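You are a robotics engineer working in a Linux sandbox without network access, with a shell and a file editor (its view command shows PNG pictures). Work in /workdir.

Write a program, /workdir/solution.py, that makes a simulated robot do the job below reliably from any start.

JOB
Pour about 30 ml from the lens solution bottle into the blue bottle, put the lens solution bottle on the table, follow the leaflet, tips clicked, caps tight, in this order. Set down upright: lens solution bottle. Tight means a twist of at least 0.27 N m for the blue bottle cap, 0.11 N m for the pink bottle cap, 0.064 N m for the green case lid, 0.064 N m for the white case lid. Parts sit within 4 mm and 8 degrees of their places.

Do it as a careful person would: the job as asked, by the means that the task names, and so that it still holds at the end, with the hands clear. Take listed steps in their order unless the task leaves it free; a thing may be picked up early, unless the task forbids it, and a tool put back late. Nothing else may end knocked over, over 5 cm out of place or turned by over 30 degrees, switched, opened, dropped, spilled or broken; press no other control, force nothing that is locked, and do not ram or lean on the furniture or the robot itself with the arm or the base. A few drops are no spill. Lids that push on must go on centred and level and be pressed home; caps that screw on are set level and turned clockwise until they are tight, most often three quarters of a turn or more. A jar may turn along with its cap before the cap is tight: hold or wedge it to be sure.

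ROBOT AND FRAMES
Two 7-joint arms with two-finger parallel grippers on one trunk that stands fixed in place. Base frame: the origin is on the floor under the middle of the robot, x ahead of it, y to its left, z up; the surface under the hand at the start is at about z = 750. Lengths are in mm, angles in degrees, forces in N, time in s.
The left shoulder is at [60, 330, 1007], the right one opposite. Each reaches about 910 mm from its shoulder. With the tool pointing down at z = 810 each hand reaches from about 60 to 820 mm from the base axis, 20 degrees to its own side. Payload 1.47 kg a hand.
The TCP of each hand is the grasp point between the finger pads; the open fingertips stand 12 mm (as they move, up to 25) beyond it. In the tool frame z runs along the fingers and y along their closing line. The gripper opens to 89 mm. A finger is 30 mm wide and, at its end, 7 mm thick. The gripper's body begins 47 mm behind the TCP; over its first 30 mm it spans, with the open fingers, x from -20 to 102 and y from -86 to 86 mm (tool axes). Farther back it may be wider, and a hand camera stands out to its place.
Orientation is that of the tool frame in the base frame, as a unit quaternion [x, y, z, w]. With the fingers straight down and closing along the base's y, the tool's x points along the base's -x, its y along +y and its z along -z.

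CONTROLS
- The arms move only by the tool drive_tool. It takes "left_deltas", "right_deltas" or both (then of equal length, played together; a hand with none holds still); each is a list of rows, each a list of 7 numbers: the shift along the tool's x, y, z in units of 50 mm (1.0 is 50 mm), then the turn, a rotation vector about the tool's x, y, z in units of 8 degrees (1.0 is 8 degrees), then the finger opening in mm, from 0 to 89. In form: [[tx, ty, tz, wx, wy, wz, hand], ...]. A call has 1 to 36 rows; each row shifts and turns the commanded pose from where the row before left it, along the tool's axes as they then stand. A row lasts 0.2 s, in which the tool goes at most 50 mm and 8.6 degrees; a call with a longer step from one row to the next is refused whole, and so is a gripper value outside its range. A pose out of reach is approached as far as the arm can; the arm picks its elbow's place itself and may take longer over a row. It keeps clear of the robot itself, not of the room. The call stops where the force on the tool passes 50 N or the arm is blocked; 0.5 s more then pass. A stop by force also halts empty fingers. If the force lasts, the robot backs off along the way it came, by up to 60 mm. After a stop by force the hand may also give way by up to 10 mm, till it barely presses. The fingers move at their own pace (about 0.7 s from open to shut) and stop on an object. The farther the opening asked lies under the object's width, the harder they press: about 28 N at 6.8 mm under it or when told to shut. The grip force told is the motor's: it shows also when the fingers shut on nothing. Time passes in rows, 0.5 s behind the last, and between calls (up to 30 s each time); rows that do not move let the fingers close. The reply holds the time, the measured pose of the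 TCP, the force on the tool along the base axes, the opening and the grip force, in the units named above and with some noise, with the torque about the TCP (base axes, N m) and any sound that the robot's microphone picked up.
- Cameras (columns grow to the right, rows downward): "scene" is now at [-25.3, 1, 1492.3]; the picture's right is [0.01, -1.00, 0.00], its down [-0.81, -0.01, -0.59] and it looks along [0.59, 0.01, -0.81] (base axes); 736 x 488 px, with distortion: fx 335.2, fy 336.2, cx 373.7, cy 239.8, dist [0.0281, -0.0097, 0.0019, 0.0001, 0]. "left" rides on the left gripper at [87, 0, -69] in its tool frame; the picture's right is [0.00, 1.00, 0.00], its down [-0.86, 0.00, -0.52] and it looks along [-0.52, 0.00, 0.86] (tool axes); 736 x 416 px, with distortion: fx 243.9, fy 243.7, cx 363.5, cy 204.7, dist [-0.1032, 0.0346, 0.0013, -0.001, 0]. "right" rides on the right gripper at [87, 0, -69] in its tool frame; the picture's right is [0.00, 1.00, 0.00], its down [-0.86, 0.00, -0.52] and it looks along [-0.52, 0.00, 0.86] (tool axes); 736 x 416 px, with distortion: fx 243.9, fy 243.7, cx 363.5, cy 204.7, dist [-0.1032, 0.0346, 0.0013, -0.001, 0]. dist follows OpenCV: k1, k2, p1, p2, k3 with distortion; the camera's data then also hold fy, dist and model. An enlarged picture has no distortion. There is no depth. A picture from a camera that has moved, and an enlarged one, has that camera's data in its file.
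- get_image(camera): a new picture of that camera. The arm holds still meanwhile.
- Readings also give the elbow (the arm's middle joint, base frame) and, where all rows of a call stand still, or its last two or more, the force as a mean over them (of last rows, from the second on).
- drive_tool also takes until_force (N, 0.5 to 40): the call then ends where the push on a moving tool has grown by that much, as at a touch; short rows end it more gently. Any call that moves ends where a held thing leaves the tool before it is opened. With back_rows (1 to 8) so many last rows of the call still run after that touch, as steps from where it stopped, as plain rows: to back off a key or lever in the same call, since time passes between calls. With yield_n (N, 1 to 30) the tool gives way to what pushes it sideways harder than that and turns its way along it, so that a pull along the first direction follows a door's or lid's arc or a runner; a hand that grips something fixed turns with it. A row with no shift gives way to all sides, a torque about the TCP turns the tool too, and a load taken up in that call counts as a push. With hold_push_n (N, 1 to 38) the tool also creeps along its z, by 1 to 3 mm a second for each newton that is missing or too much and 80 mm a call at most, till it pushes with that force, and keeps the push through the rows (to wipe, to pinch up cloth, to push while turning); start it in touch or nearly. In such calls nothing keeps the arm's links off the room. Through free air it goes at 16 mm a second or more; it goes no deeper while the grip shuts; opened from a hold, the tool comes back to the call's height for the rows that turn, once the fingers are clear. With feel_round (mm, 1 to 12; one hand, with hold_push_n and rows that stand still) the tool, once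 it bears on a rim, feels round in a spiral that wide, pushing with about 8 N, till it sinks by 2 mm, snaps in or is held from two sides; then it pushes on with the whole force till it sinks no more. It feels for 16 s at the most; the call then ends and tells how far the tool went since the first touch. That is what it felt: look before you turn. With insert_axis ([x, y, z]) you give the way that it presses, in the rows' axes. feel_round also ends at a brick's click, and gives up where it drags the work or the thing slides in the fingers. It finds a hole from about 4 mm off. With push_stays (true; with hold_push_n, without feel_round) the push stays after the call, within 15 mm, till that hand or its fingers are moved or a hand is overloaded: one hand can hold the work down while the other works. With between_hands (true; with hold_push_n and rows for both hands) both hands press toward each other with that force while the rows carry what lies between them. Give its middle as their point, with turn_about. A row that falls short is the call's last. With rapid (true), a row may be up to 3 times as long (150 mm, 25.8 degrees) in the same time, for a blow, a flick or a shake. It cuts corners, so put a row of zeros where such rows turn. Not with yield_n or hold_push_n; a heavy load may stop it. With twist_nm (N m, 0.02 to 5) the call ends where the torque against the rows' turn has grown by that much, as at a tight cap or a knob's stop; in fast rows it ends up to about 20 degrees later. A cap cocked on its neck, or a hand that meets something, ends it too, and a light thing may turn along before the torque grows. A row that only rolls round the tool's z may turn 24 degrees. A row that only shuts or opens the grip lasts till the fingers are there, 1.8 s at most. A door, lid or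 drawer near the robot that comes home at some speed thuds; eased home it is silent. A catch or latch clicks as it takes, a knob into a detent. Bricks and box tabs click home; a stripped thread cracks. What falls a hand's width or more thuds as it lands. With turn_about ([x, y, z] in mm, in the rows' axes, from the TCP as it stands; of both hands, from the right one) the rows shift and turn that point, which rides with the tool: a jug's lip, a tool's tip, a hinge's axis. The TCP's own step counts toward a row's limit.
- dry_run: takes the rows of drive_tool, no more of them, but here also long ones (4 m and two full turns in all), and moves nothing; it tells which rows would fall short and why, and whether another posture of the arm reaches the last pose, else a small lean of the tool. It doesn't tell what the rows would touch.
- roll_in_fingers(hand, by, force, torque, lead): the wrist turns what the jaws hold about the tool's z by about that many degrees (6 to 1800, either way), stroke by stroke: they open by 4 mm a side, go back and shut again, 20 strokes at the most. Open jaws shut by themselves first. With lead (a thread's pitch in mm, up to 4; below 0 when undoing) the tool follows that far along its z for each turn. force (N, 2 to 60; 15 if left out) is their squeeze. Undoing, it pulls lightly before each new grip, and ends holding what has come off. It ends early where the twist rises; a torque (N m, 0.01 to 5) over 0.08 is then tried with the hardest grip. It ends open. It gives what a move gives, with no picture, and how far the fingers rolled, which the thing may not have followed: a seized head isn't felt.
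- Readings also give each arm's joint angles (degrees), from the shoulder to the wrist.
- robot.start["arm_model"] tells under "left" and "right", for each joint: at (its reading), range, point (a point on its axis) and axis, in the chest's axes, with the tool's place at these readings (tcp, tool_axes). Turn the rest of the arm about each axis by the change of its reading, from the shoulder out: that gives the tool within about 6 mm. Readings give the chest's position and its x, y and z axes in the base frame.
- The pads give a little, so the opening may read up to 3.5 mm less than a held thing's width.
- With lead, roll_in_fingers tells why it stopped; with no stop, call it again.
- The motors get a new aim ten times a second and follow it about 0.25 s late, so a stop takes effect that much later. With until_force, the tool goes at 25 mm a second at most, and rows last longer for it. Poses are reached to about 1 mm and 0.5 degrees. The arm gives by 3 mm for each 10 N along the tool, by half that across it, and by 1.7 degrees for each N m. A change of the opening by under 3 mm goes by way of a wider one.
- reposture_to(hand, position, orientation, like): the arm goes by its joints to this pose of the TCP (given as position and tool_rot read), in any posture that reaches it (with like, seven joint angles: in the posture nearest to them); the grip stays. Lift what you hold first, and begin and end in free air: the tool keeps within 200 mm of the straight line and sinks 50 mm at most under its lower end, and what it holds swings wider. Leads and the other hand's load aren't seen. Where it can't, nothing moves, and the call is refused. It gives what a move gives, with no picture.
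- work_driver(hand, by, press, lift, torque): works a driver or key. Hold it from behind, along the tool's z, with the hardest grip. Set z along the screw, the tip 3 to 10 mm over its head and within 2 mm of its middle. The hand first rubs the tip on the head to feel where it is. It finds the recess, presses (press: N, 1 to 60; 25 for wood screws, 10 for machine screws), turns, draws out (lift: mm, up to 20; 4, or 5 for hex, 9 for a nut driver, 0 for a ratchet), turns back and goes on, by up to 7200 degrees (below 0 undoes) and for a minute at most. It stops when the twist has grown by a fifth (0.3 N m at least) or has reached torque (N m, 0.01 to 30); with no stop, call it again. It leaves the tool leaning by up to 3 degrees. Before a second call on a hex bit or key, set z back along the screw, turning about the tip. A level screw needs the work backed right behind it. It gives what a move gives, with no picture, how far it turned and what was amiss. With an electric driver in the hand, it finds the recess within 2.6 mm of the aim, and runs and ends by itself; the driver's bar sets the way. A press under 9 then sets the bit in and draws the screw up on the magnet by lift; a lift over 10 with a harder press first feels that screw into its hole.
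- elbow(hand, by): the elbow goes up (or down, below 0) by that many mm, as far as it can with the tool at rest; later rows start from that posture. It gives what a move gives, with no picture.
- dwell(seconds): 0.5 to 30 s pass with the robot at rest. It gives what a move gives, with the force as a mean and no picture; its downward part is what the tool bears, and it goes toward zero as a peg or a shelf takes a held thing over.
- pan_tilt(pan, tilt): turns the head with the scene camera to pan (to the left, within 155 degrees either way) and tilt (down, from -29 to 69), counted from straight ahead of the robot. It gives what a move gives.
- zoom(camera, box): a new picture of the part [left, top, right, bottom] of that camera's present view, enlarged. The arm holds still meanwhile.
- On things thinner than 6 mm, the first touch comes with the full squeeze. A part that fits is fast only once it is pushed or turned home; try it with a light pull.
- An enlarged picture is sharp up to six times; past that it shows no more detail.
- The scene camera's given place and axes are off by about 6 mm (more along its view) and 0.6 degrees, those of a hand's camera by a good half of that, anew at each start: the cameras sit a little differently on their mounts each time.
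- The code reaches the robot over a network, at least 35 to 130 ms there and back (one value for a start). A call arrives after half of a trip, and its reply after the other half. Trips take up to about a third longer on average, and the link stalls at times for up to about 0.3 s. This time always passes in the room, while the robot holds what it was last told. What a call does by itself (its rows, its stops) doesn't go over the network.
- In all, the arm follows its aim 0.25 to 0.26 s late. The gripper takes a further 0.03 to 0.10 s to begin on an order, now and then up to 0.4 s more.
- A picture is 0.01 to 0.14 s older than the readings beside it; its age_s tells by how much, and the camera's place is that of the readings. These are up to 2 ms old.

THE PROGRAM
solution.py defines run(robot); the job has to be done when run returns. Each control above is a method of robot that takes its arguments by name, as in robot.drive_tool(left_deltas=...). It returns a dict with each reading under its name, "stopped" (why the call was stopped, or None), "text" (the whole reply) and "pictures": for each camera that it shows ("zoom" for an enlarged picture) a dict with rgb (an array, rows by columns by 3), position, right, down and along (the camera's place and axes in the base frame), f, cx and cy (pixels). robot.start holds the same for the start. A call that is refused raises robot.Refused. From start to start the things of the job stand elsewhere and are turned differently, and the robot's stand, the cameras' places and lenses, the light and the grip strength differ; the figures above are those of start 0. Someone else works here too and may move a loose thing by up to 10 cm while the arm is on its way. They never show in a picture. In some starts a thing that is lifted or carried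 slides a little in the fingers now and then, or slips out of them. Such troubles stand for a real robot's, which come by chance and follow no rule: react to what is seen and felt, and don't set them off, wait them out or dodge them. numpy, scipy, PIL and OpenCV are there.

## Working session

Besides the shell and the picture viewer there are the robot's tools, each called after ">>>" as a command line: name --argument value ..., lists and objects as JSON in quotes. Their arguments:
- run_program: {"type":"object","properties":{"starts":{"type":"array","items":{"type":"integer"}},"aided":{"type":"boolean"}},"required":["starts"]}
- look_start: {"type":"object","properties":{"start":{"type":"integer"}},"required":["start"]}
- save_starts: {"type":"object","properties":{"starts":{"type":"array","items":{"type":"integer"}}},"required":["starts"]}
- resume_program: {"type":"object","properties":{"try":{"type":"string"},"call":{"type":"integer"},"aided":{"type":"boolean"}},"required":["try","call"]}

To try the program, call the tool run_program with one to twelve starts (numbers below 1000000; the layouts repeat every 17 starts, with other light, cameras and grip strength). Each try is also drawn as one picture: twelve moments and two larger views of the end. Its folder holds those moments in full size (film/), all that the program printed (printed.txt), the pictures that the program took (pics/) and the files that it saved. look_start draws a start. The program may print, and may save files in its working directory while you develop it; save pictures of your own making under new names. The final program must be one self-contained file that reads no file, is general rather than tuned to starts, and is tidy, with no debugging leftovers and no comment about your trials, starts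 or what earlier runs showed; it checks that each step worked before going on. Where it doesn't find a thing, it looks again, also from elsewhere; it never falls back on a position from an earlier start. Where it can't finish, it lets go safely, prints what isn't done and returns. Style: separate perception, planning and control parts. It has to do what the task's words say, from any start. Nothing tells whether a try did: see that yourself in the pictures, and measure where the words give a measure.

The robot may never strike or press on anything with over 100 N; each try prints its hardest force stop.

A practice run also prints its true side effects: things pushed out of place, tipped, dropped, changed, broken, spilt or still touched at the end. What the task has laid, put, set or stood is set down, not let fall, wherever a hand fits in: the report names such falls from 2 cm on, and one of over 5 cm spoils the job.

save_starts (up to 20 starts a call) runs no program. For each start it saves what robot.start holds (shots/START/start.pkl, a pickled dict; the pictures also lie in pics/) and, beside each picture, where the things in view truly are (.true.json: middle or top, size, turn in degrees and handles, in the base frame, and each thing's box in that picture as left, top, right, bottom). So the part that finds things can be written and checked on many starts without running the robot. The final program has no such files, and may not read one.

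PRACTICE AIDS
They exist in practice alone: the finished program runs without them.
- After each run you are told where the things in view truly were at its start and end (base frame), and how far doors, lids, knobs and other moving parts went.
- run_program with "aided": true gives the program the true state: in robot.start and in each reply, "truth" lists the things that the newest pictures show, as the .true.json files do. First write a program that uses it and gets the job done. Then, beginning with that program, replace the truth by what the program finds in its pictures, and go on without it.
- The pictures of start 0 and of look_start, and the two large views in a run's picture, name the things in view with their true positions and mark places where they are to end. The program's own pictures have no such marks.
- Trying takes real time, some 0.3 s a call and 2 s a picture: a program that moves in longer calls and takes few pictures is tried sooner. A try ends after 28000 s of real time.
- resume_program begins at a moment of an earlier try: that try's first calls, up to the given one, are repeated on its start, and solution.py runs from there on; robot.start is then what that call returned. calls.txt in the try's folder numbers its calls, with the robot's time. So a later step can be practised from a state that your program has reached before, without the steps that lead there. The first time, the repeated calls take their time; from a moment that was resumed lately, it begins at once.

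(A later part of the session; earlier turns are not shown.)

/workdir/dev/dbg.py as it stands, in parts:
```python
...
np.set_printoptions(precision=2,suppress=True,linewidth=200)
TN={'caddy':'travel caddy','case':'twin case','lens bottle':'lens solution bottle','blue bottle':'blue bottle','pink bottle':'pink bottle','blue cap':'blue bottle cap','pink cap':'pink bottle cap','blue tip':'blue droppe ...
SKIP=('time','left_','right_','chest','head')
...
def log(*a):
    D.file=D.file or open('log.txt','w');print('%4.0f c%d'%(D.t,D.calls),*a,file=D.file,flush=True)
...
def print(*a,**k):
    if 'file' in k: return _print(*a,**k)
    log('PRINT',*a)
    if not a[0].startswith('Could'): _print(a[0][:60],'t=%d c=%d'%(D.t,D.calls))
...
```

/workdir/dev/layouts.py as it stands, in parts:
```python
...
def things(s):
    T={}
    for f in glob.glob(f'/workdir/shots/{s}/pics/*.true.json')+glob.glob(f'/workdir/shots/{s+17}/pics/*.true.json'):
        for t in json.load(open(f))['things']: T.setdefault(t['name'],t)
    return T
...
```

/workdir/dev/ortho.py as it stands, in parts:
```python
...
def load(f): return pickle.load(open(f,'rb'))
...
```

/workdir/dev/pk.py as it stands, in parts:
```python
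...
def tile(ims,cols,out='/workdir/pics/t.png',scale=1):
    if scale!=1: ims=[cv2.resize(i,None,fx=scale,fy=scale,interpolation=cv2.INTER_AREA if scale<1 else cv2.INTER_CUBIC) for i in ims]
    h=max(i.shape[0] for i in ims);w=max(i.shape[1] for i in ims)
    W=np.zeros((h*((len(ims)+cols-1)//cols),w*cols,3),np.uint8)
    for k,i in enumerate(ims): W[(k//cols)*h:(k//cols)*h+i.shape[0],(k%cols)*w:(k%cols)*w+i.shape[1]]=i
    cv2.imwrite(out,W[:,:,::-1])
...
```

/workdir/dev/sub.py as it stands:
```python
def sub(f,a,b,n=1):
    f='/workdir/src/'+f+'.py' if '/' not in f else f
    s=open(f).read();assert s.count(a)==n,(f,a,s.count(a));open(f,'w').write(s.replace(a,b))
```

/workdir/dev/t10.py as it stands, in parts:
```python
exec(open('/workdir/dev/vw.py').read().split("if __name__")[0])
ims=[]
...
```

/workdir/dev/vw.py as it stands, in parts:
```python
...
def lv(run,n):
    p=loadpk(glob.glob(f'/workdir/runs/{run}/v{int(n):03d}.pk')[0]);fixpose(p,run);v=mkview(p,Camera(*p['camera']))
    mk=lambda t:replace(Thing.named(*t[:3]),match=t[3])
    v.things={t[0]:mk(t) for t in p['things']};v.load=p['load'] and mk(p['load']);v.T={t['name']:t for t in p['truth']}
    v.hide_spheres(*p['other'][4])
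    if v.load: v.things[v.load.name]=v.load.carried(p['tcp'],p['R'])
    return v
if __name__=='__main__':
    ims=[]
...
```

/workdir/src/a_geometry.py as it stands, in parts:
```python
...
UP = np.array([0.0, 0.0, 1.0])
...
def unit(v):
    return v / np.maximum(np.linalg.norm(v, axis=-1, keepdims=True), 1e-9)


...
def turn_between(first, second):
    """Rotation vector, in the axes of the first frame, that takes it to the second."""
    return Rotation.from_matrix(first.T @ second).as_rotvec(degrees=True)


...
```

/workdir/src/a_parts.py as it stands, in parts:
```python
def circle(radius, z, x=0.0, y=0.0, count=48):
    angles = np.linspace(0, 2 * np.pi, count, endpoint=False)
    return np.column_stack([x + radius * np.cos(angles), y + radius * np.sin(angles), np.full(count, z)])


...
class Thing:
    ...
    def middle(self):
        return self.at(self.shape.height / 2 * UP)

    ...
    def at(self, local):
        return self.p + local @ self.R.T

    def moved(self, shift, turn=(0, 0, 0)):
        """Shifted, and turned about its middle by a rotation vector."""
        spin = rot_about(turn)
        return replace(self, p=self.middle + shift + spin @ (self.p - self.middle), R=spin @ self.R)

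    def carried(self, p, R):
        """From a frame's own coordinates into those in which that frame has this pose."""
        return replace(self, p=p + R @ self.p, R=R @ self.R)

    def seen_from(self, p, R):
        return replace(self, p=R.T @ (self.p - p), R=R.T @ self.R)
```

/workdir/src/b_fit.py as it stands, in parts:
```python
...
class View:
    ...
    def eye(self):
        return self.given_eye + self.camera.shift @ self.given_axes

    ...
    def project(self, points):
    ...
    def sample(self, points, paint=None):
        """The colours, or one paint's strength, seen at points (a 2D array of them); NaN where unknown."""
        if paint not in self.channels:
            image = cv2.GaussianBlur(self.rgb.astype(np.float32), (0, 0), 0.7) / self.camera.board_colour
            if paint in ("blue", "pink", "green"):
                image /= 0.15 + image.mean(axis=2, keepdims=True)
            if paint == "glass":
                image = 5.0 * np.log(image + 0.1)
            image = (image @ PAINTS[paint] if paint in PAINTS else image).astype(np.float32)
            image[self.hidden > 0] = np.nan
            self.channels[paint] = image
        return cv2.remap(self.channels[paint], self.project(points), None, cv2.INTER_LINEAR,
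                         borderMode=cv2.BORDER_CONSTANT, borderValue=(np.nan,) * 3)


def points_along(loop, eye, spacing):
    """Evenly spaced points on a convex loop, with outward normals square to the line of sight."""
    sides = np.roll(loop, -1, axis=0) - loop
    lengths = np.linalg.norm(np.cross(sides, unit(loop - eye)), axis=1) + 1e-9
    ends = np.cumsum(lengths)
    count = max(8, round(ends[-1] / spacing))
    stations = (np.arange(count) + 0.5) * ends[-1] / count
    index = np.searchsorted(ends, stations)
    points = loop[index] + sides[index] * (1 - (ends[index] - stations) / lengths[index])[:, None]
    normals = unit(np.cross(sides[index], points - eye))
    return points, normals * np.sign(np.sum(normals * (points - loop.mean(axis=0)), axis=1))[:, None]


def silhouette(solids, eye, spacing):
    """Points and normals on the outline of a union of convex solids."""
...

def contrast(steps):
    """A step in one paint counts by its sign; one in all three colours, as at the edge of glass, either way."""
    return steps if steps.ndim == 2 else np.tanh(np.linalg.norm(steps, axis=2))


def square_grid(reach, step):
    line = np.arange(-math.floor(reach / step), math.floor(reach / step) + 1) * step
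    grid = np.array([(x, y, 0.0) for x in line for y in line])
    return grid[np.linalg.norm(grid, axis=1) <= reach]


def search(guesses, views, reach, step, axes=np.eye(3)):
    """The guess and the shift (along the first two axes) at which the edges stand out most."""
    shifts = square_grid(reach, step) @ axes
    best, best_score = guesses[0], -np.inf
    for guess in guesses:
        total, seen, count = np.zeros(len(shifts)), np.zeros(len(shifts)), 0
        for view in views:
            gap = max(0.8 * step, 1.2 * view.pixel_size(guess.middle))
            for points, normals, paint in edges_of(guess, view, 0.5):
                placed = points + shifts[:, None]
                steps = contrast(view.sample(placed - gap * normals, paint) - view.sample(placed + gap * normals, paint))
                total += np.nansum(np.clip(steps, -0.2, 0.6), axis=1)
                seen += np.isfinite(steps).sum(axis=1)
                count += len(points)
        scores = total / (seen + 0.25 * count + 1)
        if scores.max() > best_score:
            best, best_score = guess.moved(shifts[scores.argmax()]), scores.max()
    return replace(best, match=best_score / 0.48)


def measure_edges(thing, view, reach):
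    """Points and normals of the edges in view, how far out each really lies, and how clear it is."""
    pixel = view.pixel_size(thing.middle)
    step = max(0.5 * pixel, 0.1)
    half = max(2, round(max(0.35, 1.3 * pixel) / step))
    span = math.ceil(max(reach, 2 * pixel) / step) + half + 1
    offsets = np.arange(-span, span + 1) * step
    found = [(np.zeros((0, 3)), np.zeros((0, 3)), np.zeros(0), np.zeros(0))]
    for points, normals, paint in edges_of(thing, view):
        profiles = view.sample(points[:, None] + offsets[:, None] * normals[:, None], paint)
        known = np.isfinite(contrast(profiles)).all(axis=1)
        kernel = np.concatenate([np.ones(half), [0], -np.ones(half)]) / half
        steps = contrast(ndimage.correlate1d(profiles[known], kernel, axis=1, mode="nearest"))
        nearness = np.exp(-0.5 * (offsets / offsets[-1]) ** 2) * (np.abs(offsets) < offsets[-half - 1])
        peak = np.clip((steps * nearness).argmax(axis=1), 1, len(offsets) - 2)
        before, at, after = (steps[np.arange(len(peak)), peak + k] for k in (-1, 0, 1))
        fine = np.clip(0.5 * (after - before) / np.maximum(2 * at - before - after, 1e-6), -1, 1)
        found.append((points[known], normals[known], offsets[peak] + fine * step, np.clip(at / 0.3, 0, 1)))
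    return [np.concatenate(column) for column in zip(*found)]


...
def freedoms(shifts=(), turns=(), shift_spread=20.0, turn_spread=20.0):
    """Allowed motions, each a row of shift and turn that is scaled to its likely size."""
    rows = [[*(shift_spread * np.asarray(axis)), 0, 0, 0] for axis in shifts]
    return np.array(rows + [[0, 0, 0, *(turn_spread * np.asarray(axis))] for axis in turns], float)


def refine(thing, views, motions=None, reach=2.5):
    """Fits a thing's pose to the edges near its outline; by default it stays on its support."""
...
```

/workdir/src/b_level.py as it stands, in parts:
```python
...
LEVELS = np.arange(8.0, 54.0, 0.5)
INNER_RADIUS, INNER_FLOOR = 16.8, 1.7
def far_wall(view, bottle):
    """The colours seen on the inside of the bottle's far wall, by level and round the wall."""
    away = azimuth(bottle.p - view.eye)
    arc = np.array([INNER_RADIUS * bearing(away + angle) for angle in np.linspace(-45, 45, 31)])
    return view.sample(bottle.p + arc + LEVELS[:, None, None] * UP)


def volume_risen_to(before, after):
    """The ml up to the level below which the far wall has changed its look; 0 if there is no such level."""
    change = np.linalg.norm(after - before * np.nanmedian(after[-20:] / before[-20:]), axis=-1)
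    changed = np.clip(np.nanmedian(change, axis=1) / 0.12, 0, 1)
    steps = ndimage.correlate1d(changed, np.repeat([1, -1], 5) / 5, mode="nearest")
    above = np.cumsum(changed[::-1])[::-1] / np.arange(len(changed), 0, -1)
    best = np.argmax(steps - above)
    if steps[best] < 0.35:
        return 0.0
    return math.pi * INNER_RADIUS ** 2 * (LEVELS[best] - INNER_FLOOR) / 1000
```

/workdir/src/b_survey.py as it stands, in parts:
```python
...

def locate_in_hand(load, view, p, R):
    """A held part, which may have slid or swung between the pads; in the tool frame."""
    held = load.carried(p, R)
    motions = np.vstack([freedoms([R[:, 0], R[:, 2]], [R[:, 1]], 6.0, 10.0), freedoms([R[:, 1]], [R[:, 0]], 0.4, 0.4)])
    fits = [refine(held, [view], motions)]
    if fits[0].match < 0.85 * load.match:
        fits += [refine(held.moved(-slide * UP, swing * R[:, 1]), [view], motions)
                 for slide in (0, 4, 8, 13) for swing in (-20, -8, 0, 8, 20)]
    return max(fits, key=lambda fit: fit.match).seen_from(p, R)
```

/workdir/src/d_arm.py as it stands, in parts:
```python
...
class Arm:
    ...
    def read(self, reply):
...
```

```bash
cd /workdir && grep " lean \[" runs/033_start0/log.txt | tail -12 | cut -c1-50; cat > dev/t11.py <<'E'
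exec(open('/workdir/dev/vw.py').read().split("if __name__")[0])
run=sys.argv[1].replace('_','_start');ref=int(sys.argv[2]);ns=list(map(int,sys.argv[3:]))
v0=lv(run,ref);b=v0.things['blue bottle'];e=far_wall(v0,b);ims=[]
for n in ns:
    v=lv(run,n);w=far_wall(v,b);im=v.rgb.copy()
    ch=np.linalg.norm(w-e*np.nanmedian(w[-20:]/e[-20:]),axis=-1)
    im=cv2.resize(im,(390,300))[:,100:290]
    a=cv2.resize(np.clip(np.nan_to_num(w[::-1])*200,0,255).astype(np.uint8),(60,300),interpolation=0);c=cv2.resize(np.clip(np.nan_to_num(ch[::-1])/.24*255,0,255).astype(np.uint8),(60,300),interpolation=0)
    im=np.hstack([im,a,np.dstack([c]*3)]);cv2.putText(im,'%d %.1f'%(n,volume_risen_to(e,w)),(2,14),0,.5,(255,255,0));ims.append(im)
tile(ims,4)
E
python3 dev/t11.py 033_0 27 51 53 54 55 56 57 58 61
```

```text
 282 c169  v51 lean ['81.24'] 12.2
 283 c171  v52 lean ['81.24'] 15.8
 284 c173  v53 lean ['81.88'] 17.6
 284 c175  v54 lean ['81.88'] 19.8
 285 c177  v55 lean ['82.28'] 0.0
 286 c179  v56 lean ['82.53'] 23.3
 287 c181  v57 lean ['82.91'] 0.0
 288 c183  v58 lean ['82.80'] 31.7
 289 c185  v59 lean ['82.80'] 34.8
 353 c193  v60 lean ['74.69'] 36.2
 353 c194  v61 lean ['74.69'] 35.7
 353 c195  v62 lean ['74.69'] 35.7
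```

View /workdir/pics/t.png

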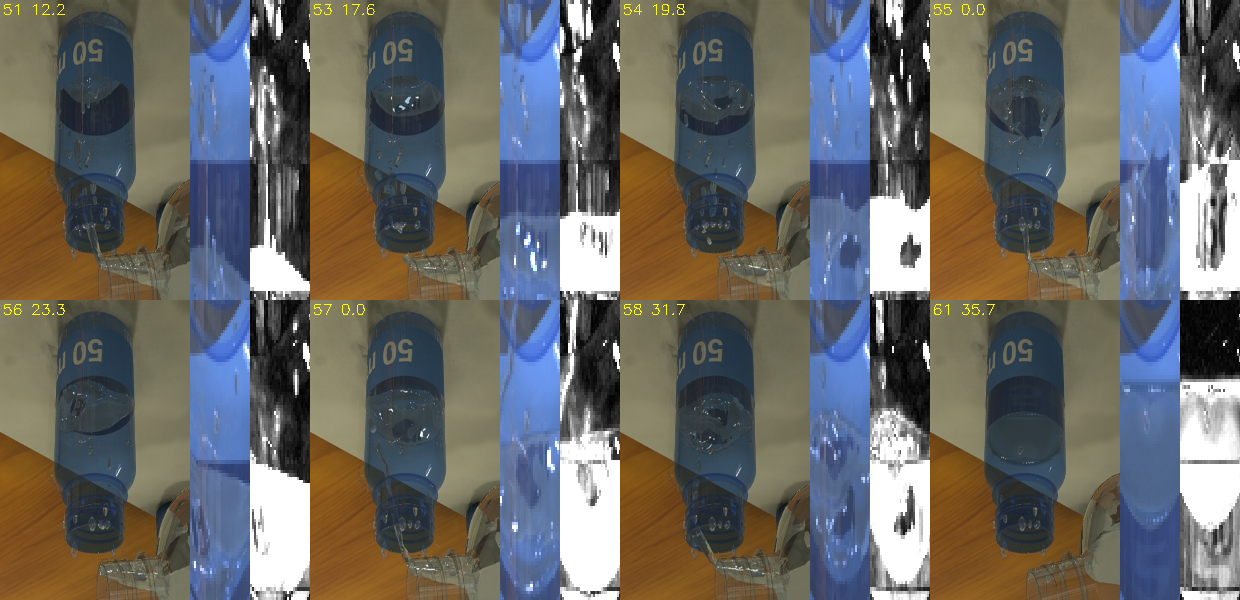

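```bash
cd /workdir && cat > dev/t12.py <<'E'
exec(open('/workdir/dev/vw.py').read().split("if __name__")[0])
import re,os
S=pickle.load(open('/tmp/walls.pk','rb')) if os.path.exists('/tmp/walls.pk') else {}
for d in sorted(glob.glob('/workdir/runs/03*')):
    run=d.split('/')[-1]
    if run in S or not os.path.exists(d+'/log.txt'): continue
    ns=[int(m) for m in re.findall(r'v(\d+) (?:lean|final)',open(d+'/log.txt').read())]
    if len(ns)<10: continue
    ns=[n for i,n in enumerate(ns) if n-ns[0]==i]
    v0=lv(run,ns[0]-1);b=v0.things['blue bottle'];S[run]=[far_wall(v0,b)]+[far_wall(lv(run,n),b) for n in ns]
pickle.dump(S,open('/tmp/walls.pk','wb'))
def new(before,after,sat=.2,k=12):
    change = np.linalg.norm(after - before * np.nanmedian(after[-20:] / before[-20:]), axis=-1)
    changed = np.nan_to_num(np.clip(np.nanmedian(change, axis=1) / sat, 0, 1))
    steps = sum(ndimage.correlate1d(changed, np.repeat([1, -1], n) / n, mode="nearest") for n in (4,k))/2
    above = np.cumsum(changed[::-1])[::-1] / np.arange(len(changed), 0, -1)
    best = np.argmax(steps - above)
    return (math.pi * INNER_RADIUS ** 2 * (LEVELS[best] - INNER_FLOOR) / 1000,steps[best])
for run,W in S.items():
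    print(run)
    print('  old',*['%4.0f'%volume_risen_to(W[0],w) for w in W[-19:]])
    r=[new(W[0],w) for w in W[1:]]
    print('  new',*['%4.0f'%x[0] for x in r[-19:]]);print('     ',*['%4.2f'%x[1] for x in r[-19:]],'early %.2f'%max([x[1] for x in r[:-19]]+[0]))
E
python3 dev/t12.py 2>&1 | grep -v Warn
```

```text
030_start0
  old    0    0    0    0    0    0    0    0    0    8   10   14   15   21   24   26   29   29   29
  new   30   30   32   36   35   26   26   35   11    8   10   14   15   20   24   26   29   28   28
      0.01 0.01 0.02 0.03 0.01 0.02 0.03 0.06 0.14 0.57 0.59 0.80 0.76 0.76 0.58 0.48 0.70 0.78 0.79 early 0.07
030_start11
  old    0    0    0    0    0    0    0    0    9   11   14   18   17   22   23   28   30   30   30
  new    7    7    7    7    7    7    7    6    9   11   14   18   17   22   22   28   30   30   30
      0.05 0.10 0.07 0.09 0.12 0.12 0.09 0.13 0.79 0.83 0.86 0.61 0.77 0.88 0.76 0.72 0.76 0.73 0.73 early 0.05
030_start2
  old    0    0    0    0    0    0    0    0    0    0   10   13   14   19   20   27   28   28   28
  new   46   44   26    8   26   26   46   10    6    7   10   13   14   19   20   24   27   27   27
      0.01 0.01 0.02 0.01 0.02 0.02 0.01 0.02 0.03 0.15 0.48 0.80 0.78 0.55 0.83 0.54 0.84 0.85 0.85 early 0.03
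030_start3
  old    0    0    0    0    0    0    7   10   12   12   19   19   22   24   25   31   33   33   33
  new   10    9   13   10   11    6    7   10   12   12   18   19   22   23   25   31   33   33   33
      0.01 0.02 0.02 0.02 0.02 0.14 0.34 0.66 0.79 0.82 0.78 0.84 0.84 0.76 0.84 0.60 0.85 0.85 0.85 early 0.06
030_start6
  old    0    0    0    0    0    0    0    0    8   10    0   18   18   22   22   25   30   30   30
  new    7    7    7    7    7    7    7   38    8   10   13   16   18   22   22   25   30   30   30
      0.05 0.05 0.05 0.13 0.05 0.05 0.11 0.09 0.33 0.67 0.57 0.62 0.75 0.80 0.75 0.78 0.74 0.72 0.75 early 0.06
033_start0
  old    0    0    0    0    0    8   12   12   16   18   20    0   23    0   32   35   36   36   36
  new   38   39   26   38    8    8   12   12   15   18   20   26   23   29   31   35   36   36   36
      0.03 0.03 0.06 0.07 0.06 0.46 0.48 0.70 0.55 0.65 0.63 0.28 0.72 0.52 0.56 0.44 0.85 0.84 0.84 early 0.03
033_start5
  old    0    0    0    0    0    0    7    9   13   15   15   17   20   26   29   30   35   35   35
  new   25   26   46   18    9    8    7    9   13   12   15   16   19   24   29   30   34   34   34
      0.01 0.01 0.01 0.02 0.04 0.04 0.33 0.48 0.70 0.59 0.77 0.66 0.74 0.52 0.72 0.61 0.87 0.87 0.87 early 0.01
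```

```bash
cd /workdir && python3 - <<'E'
exec(open('/workdir/dev/vw.py').read().split("if __name__")[0])
ims=[]
for run,n in (('033_start0',18),('033_start0',22),('033_start0',26),('033_start5',18),('033_start5',26)):
    v=lv(run,n);ims.append(v.rgb[:,120:620])
v=lv('033_start5',25);ims.append(cv2.resize(v.rgb,(500,416)))
tile(ims,3)
E
```

```text
(no output)
```

View /workdir/pics/t.png

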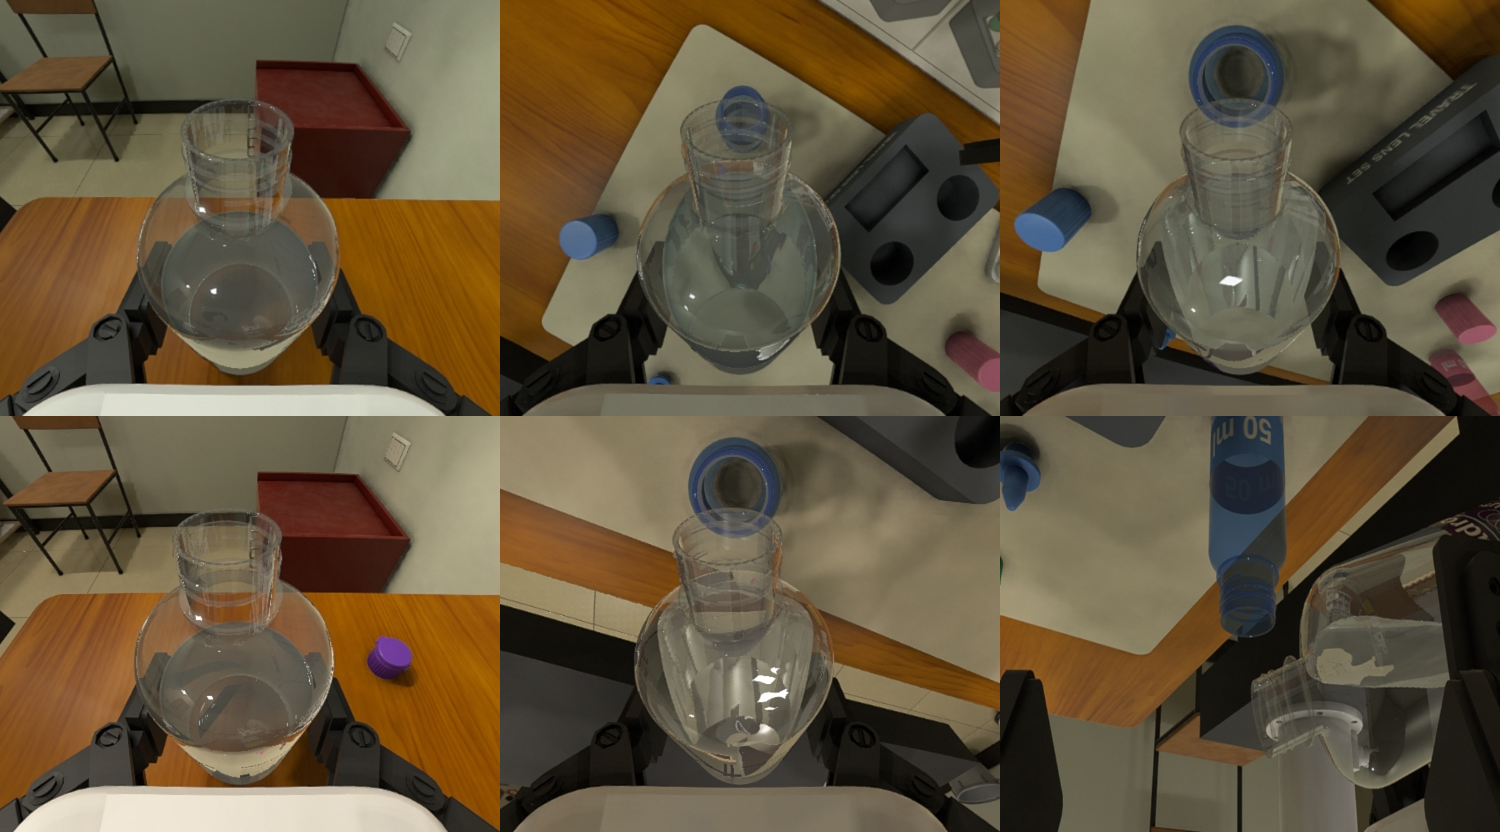

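```bash
cd /workdir && cat > dev/t13.py <<'E'
exec(open('/workdir/dev/vw.py').read().split("if __name__")[0])
def grain(view):
    image = np.log(view.rgb.astype(np.float32) + 20)
    dx, dy = (ndimage.gaussian_filter(image, (SG, SG, 0), order=order) for order in ((0, 1, 0), (1, 0, 0)))
    xx, yy, xy = (ndimage.gaussian_filter((a * b).sum(axis=2), SI) for a, b in ((dx, dx), (dy, dy), (dx, dy)))
    return np.dstack([xx - yy, 2 * xy]) / (xx + yy + EPS)[..., None]
def alignment(view,G,points,normals):
    pixels = view.project(points)
    out = unit(view.project(points + 0.3*np.cross(normals, unit(points-view.eye))) - pixels)
    found = cv2.remap(G, pixels, None, cv2.INTER_LINEAR)
    return found[...,0]*(out[...,1]**2-out[...,0]**2) - found[...,1]*2*out[...,0]*out[...,1]
def track(held,view,R,G,reach=12):
    for step,n in ((1.0,reach),(0.35,4)):
        best=(-9,None)
        line=np.arange(-n,n+1)*step
        shifts=np.array([a*R[:,0]+b*R[:,2] for a in line for b in line])
        for swing in line[::2]*1.2:
            g=held.moved(0,swing*R[:,1]);g=g.moved(held.top-g.top)
            P,N=silhouette([g.at(s) for s in g.shape.solids],view.eye,2.0)
            k=(P-g.p)@g.R[:,2]>LOW;P,N=P[k],N[k]
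            P2,N2=points_along(g.at(circle(11,157)),view.eye,1.0)
            P,N=np.vstack([P,P2]),np.vstack([N,N2])
            sc=alignment(view,G,P+shifts[:,None],N).mean(axis=1)
            if sc.max()>best[0]: best=(sc.max(),g.moved(shifts[sc.argmax()]))
        held=best[1]
    return held,best[0]
V=[]
for d in sorted(glob.glob('/workdir/runs/03[03]*')):
    run=d.split('/')[-1]
    vs=[]
    for n in range(15,70):
        f=glob.glob(d+'/v%03d.pk'%n)
        if not f: continue
        q=pickle.load(open(f[0],'rb'))
        if q['load'] and q['load'][0]=='lens bottle' and 'dist' in q: vs.append(lv(run,n))
    if vs: V.append((run,vs))
rng=np.random.default_rng(0)
for SG,SI,EPS,LOW in eval(sys.argv[1]):
  print(SG,SI,EPS,LOW)
  for run,vs in V:
    o=[]
    for v in vs:
        R=v.pk['R'];h=v.things['lens bottle'];t0=time.time()
        g=h.moved(rng.uniform(-6,6)*R[:,0]+rng.uniform(-3,3)*R[:,2],rng.uniform(-3,3)*R[:,1])
        f,s=track(g,v,R,grain(v));e=R.T@(f.top-h.top)
        o.append('%4.1f,%4.1f,%2.0f/%.2f'%(e[0],e[2],turn_between(h.R,f.R)@(h.R.T@R[:,1]),s))
    print(' ',run[2:].replace('start',''),*o,sep='  ')
print(time.time()-t0)
E
python3 dev/t13.py "[(0.8,1.2,3e-4,60)]"
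```

```text
0.8 1.2 0.0003 60
   0_0  -0.8, 1.6,-0/0.78  -0.4, 0.4, 0/0.85  -0.5, 0.3,-1/0.79  -0.5, 1.1, 0/0.77  -0.7, 0.8,-0/0.74
   0_1   0.3, 4.5,-1/0.68
   0_11  -0.8, 1.8,-2/0.80  -0.6, 1.2,-1/0.82  -0.5, 0.8,-1/0.73  -0.7, 1.3,-1/0.74  -0.8,-1.4, 2/0.73
   0_2  -0.2, 0.6,-0/0.78   0.2, 0.3,-1/0.80  -0.2, 0.5,-0/0.73  -0.2, 0.2,-1/0.79  -0.0,-0.3, 0/0.76
   0_3   0.2,-0.9, 0/0.72   0.0,-0.3, 1/0.76   0.2,-0.1,-0/0.77   0.1, 1.5,-1/0.74   0.3,-0.7,-0/0.69
   0_6  -1.2, 3.4,-1/0.71  -0.2, 2.3,-1/0.76  -0.0, 1.2,-1/0.80  -0.4, 1.7,-0/0.75  -0.4, 1.9,-0/0.73
   3_0  -0.7, 1.1,-1/0.79  -0.2,-0.4, 0/0.85  -0.3, 0.4,-0/0.75  -0.8, 2.0,-1/0.75  -0.6, 1.3,-1/0.73  -0.4,-0.3,-0/0.81
   3_5  -0.4, 1.2,-1/0.75  -0.1, 0.9,-1/0.79  -0.1, 0.3, 0/0.72  -0.2, 0.1,-1/0.77  -0.2, 0.8,-1/0.74   0.3, 0.4,-1/0.85
0.3157837390899658
```

```bash
cd /workdir && cat > /tmp/e3.py <<'E'
exec(open('/workdir/dev/sub.py').read())
# level
sub('b_level','''    changed = np.clip(np.nanmedian(change, axis=1) / 0.12, 0, 1)
    steps = ndimage.correlate1d(changed, np.repeat([1, -1], 5) / 5, mode="nearest")
''','''    changed = np.nan_to_num(np.clip(np.nanmedian(change, axis=1) / 0.2, 0, 1))
    steps = sum(ndimage.correlate1d(changed, np.repeat([0.5, -0.5], span) / span, mode="nearest") for span in (4, 12))
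''')
sub('b_level','steps[best] < 0.35','steps[best] < 0.24')
# drop the three-colour step
sub('b_fit','''            if paint == "glass":
                image = 5.0 * np.log(image + 0.1)
''','')
sub('b_fit','''def contrast(steps):
    """A step in one paint counts by its sign; one in all three colours, as at the edge of glass, either way."""
    return steps if steps.ndim == 2 else np.tanh(np.linalg.norm(steps, axis=2))


''','')
sub('b_fit','steps = contrast(view.sample(placed - gap * normals, paint) - view.sample(placed + gap * normals, paint))','steps = view.sample(placed - gap * normals, paint) - view.sample(placed + gap * normals, paint)')
sub('b_fit','np.isfinite(contrast(profiles))','np.isfinite(profiles)')
sub('b_fit','contrast(ndimage.correlate1d(profiles[known], kernel, axis=1, mode="nearest"))','ndimage.correlate1d(profiles[known], kernel, axis=1, mode="nearest")')
sub('b_fit','''def search(guesses, views, reach, step, axes=np.eye(3)):
    """The guess and the shift (along the first two axes) at which the edges stand out most."""
    shifts = square_grid(reach, step) @ axes
''','''def search(guesses, views, reach, step):
    """The guess and the level shift at which the edges stand out most."""
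    shifts = square_grid(reach, step)
''')
sub('b_fit','''                         borderMode=cv2.BORDER_CONSTANT, borderValue=(np.nan,) * 3)

''','''                         borderMode=cv2.BORDER_CONSTANT, borderValue=(np.nan,) * 3)

    def alignment(self, points, normals):
        """How well the picture's lines, of whatever colour, run square to the normals at points: from -1 to 1."""
        if "lines" not in self.channels:
            image = np.log(self.rgb.astype(np.float32) + 20)
            dx, dy = (ndimage.gaussian_filter(image, (0.8, 0.8, 0), order) for order in ((0, 1, 0), (1, 0, 0)))
            xx, yy, xy = (ndimage.gaussian_filter(np.sum(a * b, axis=2), 1.2) for a, b in ((dx, dx), (dy, dy), (dx, dy)))
            self.channels["lines"] = np.dstack([xx - yy, 2 * xy]) / (xx + yy + 3e-4)[..., None]
        pixels = self.project(points)
        x, y = np.moveaxis(unit(self.project(points + 0.3 * np.cross(normals, unit(points - self.eye))) - pixels), -1, 0)
        lines = cv2.remap(self.channels["lines"], pixels, None, cv2.INTER_LINEAR)
        return lines[..., 0] * (y * y - x * x) - lines[..., 1] * 2 * x * y

''')
s=open('src/b_survey.py').read()
s=s[:s.index('def locate_in_hand')]+'''def as_first_held(held, view):
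    """How a part that has just been gripped appears to sit; later views of it are compared with this."""
    return refine(held, [view], freedoms(np.eye(3), np.eye(3)[:2], 0.5, 1.0))


def slid_down(held, view):
    """A held part fitted to a view by letting it slide straight down between the pads."""
    coarse = search([held.moved(-slide * UP) for slide in range(-3, 18)], [view], 0.0, 1.0)
    return refine(coarse, [view], freedoms([UP]))


def track_glass(held, view, R):
    """The held lens bottle fitted to the thin lines of its outline; it may slide and swing between the pads."""
    for step, reach, swings in ((1.0, 14.0, range(-15, 16, 3)), (0.35, 1.5, (-2, -1, 0, 1, 2))):
        shifts, found = square_grid(reach, step) @ R.T[[0, 2, 1]], []
        for swing in swings:
            guess = held.moved(0, swing * R[:, 1])
            guess = guess.moved(held.top - guess.top)
            points, normals = silhouette([guess.at(solid) for solid in held.shape.solids], view.eye, 2.0)
            clear = (points - guess.p) @ guess.R[:, 2] > 60
            rim, rim_normals = points_along(guess.at(circle(11, held.shape.height)), view.eye, 1.0)
            scores = view.alignment(np.vstack([points[clear], rim]) + shifts[:, None],
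                                    np.vstack([normals[clear], rim_normals])).mean(axis=1)
            found.append(replace(guess.moved(shifts[scores.argmax()]), match=scores.max()))
        held = max(found, key=lambda guess: guess.match)
    return held
'''
open('src/b_survey.py','w').write(s)
E
python3 /tmp/e3.py; cat > dev/t14.py <<'E'
exec(open('/workdir/dev/vw.py').read().split("if __name__")[0])
import re
for run in sys.argv[1:]:
  for d in sorted(glob.glob('/workdir/runs/'+run+'*')):
    run=d.split('/')[-1];ref=None;o=[]
    for l in open(d+'/log.txt'):
        if ' take ' in l: ref=None
        m=re.search(r'v(\d+) load',l)
        if not m: continue
        v=lv(run,m[1]);p,R=v.pk['tcp'],v.pk['R'];h=v.load.carried(p,R);t=v.T.get(TN[h.name]);tz=t and h.middle[2]-t['centre'][2]
        if h.name=='lens bottle':
            continue
        if ref is None: f=as_first_held(h,v);ref=f.seen_from(p,R);o.append('\n %s %s ref m%.2f'%(m[1],h.name,f.match))
        else: g=ref.carried(p,R);f=slid_down(g,v);o.append('| %s m%.2f s%.1f (%s)'%(m[1],f.match,g.p[2]-f.p[2],tz and '%.1f'%tz))
    print(run,*o)
E
python3 dev/t14.py 033
```

```text
033_start0 
 67 blue bottle ref m0.87 | 69 m0.71 s0.0 (0.2) 
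 73 pink bottle ref m0.77 | 75 m0.80 s-0.2 (-0.1) 
 85 blue tip ref m0.75 | 87 m0.75 s-0.3 (-1.0)
033_start5 
 65 blue bottle ref m0.79 | 67 m0.68 s-0.0 (-0.2) | 71 m0.71 s4.8 (5.2) 
 75 blue bottle ref m0.87 | 77 m0.74 s-0.0 (0.0) 
 81 pink bottle ref m0.80 | 83 m0.79 s0.0 (-0.7) 
 87 blue tip ref m0.83 | 89 m0.95 s-0.2 (-0.1) 
 93 pink tip ref m0.68 | 95 m0.72 s-0.1 (-1.1)
```

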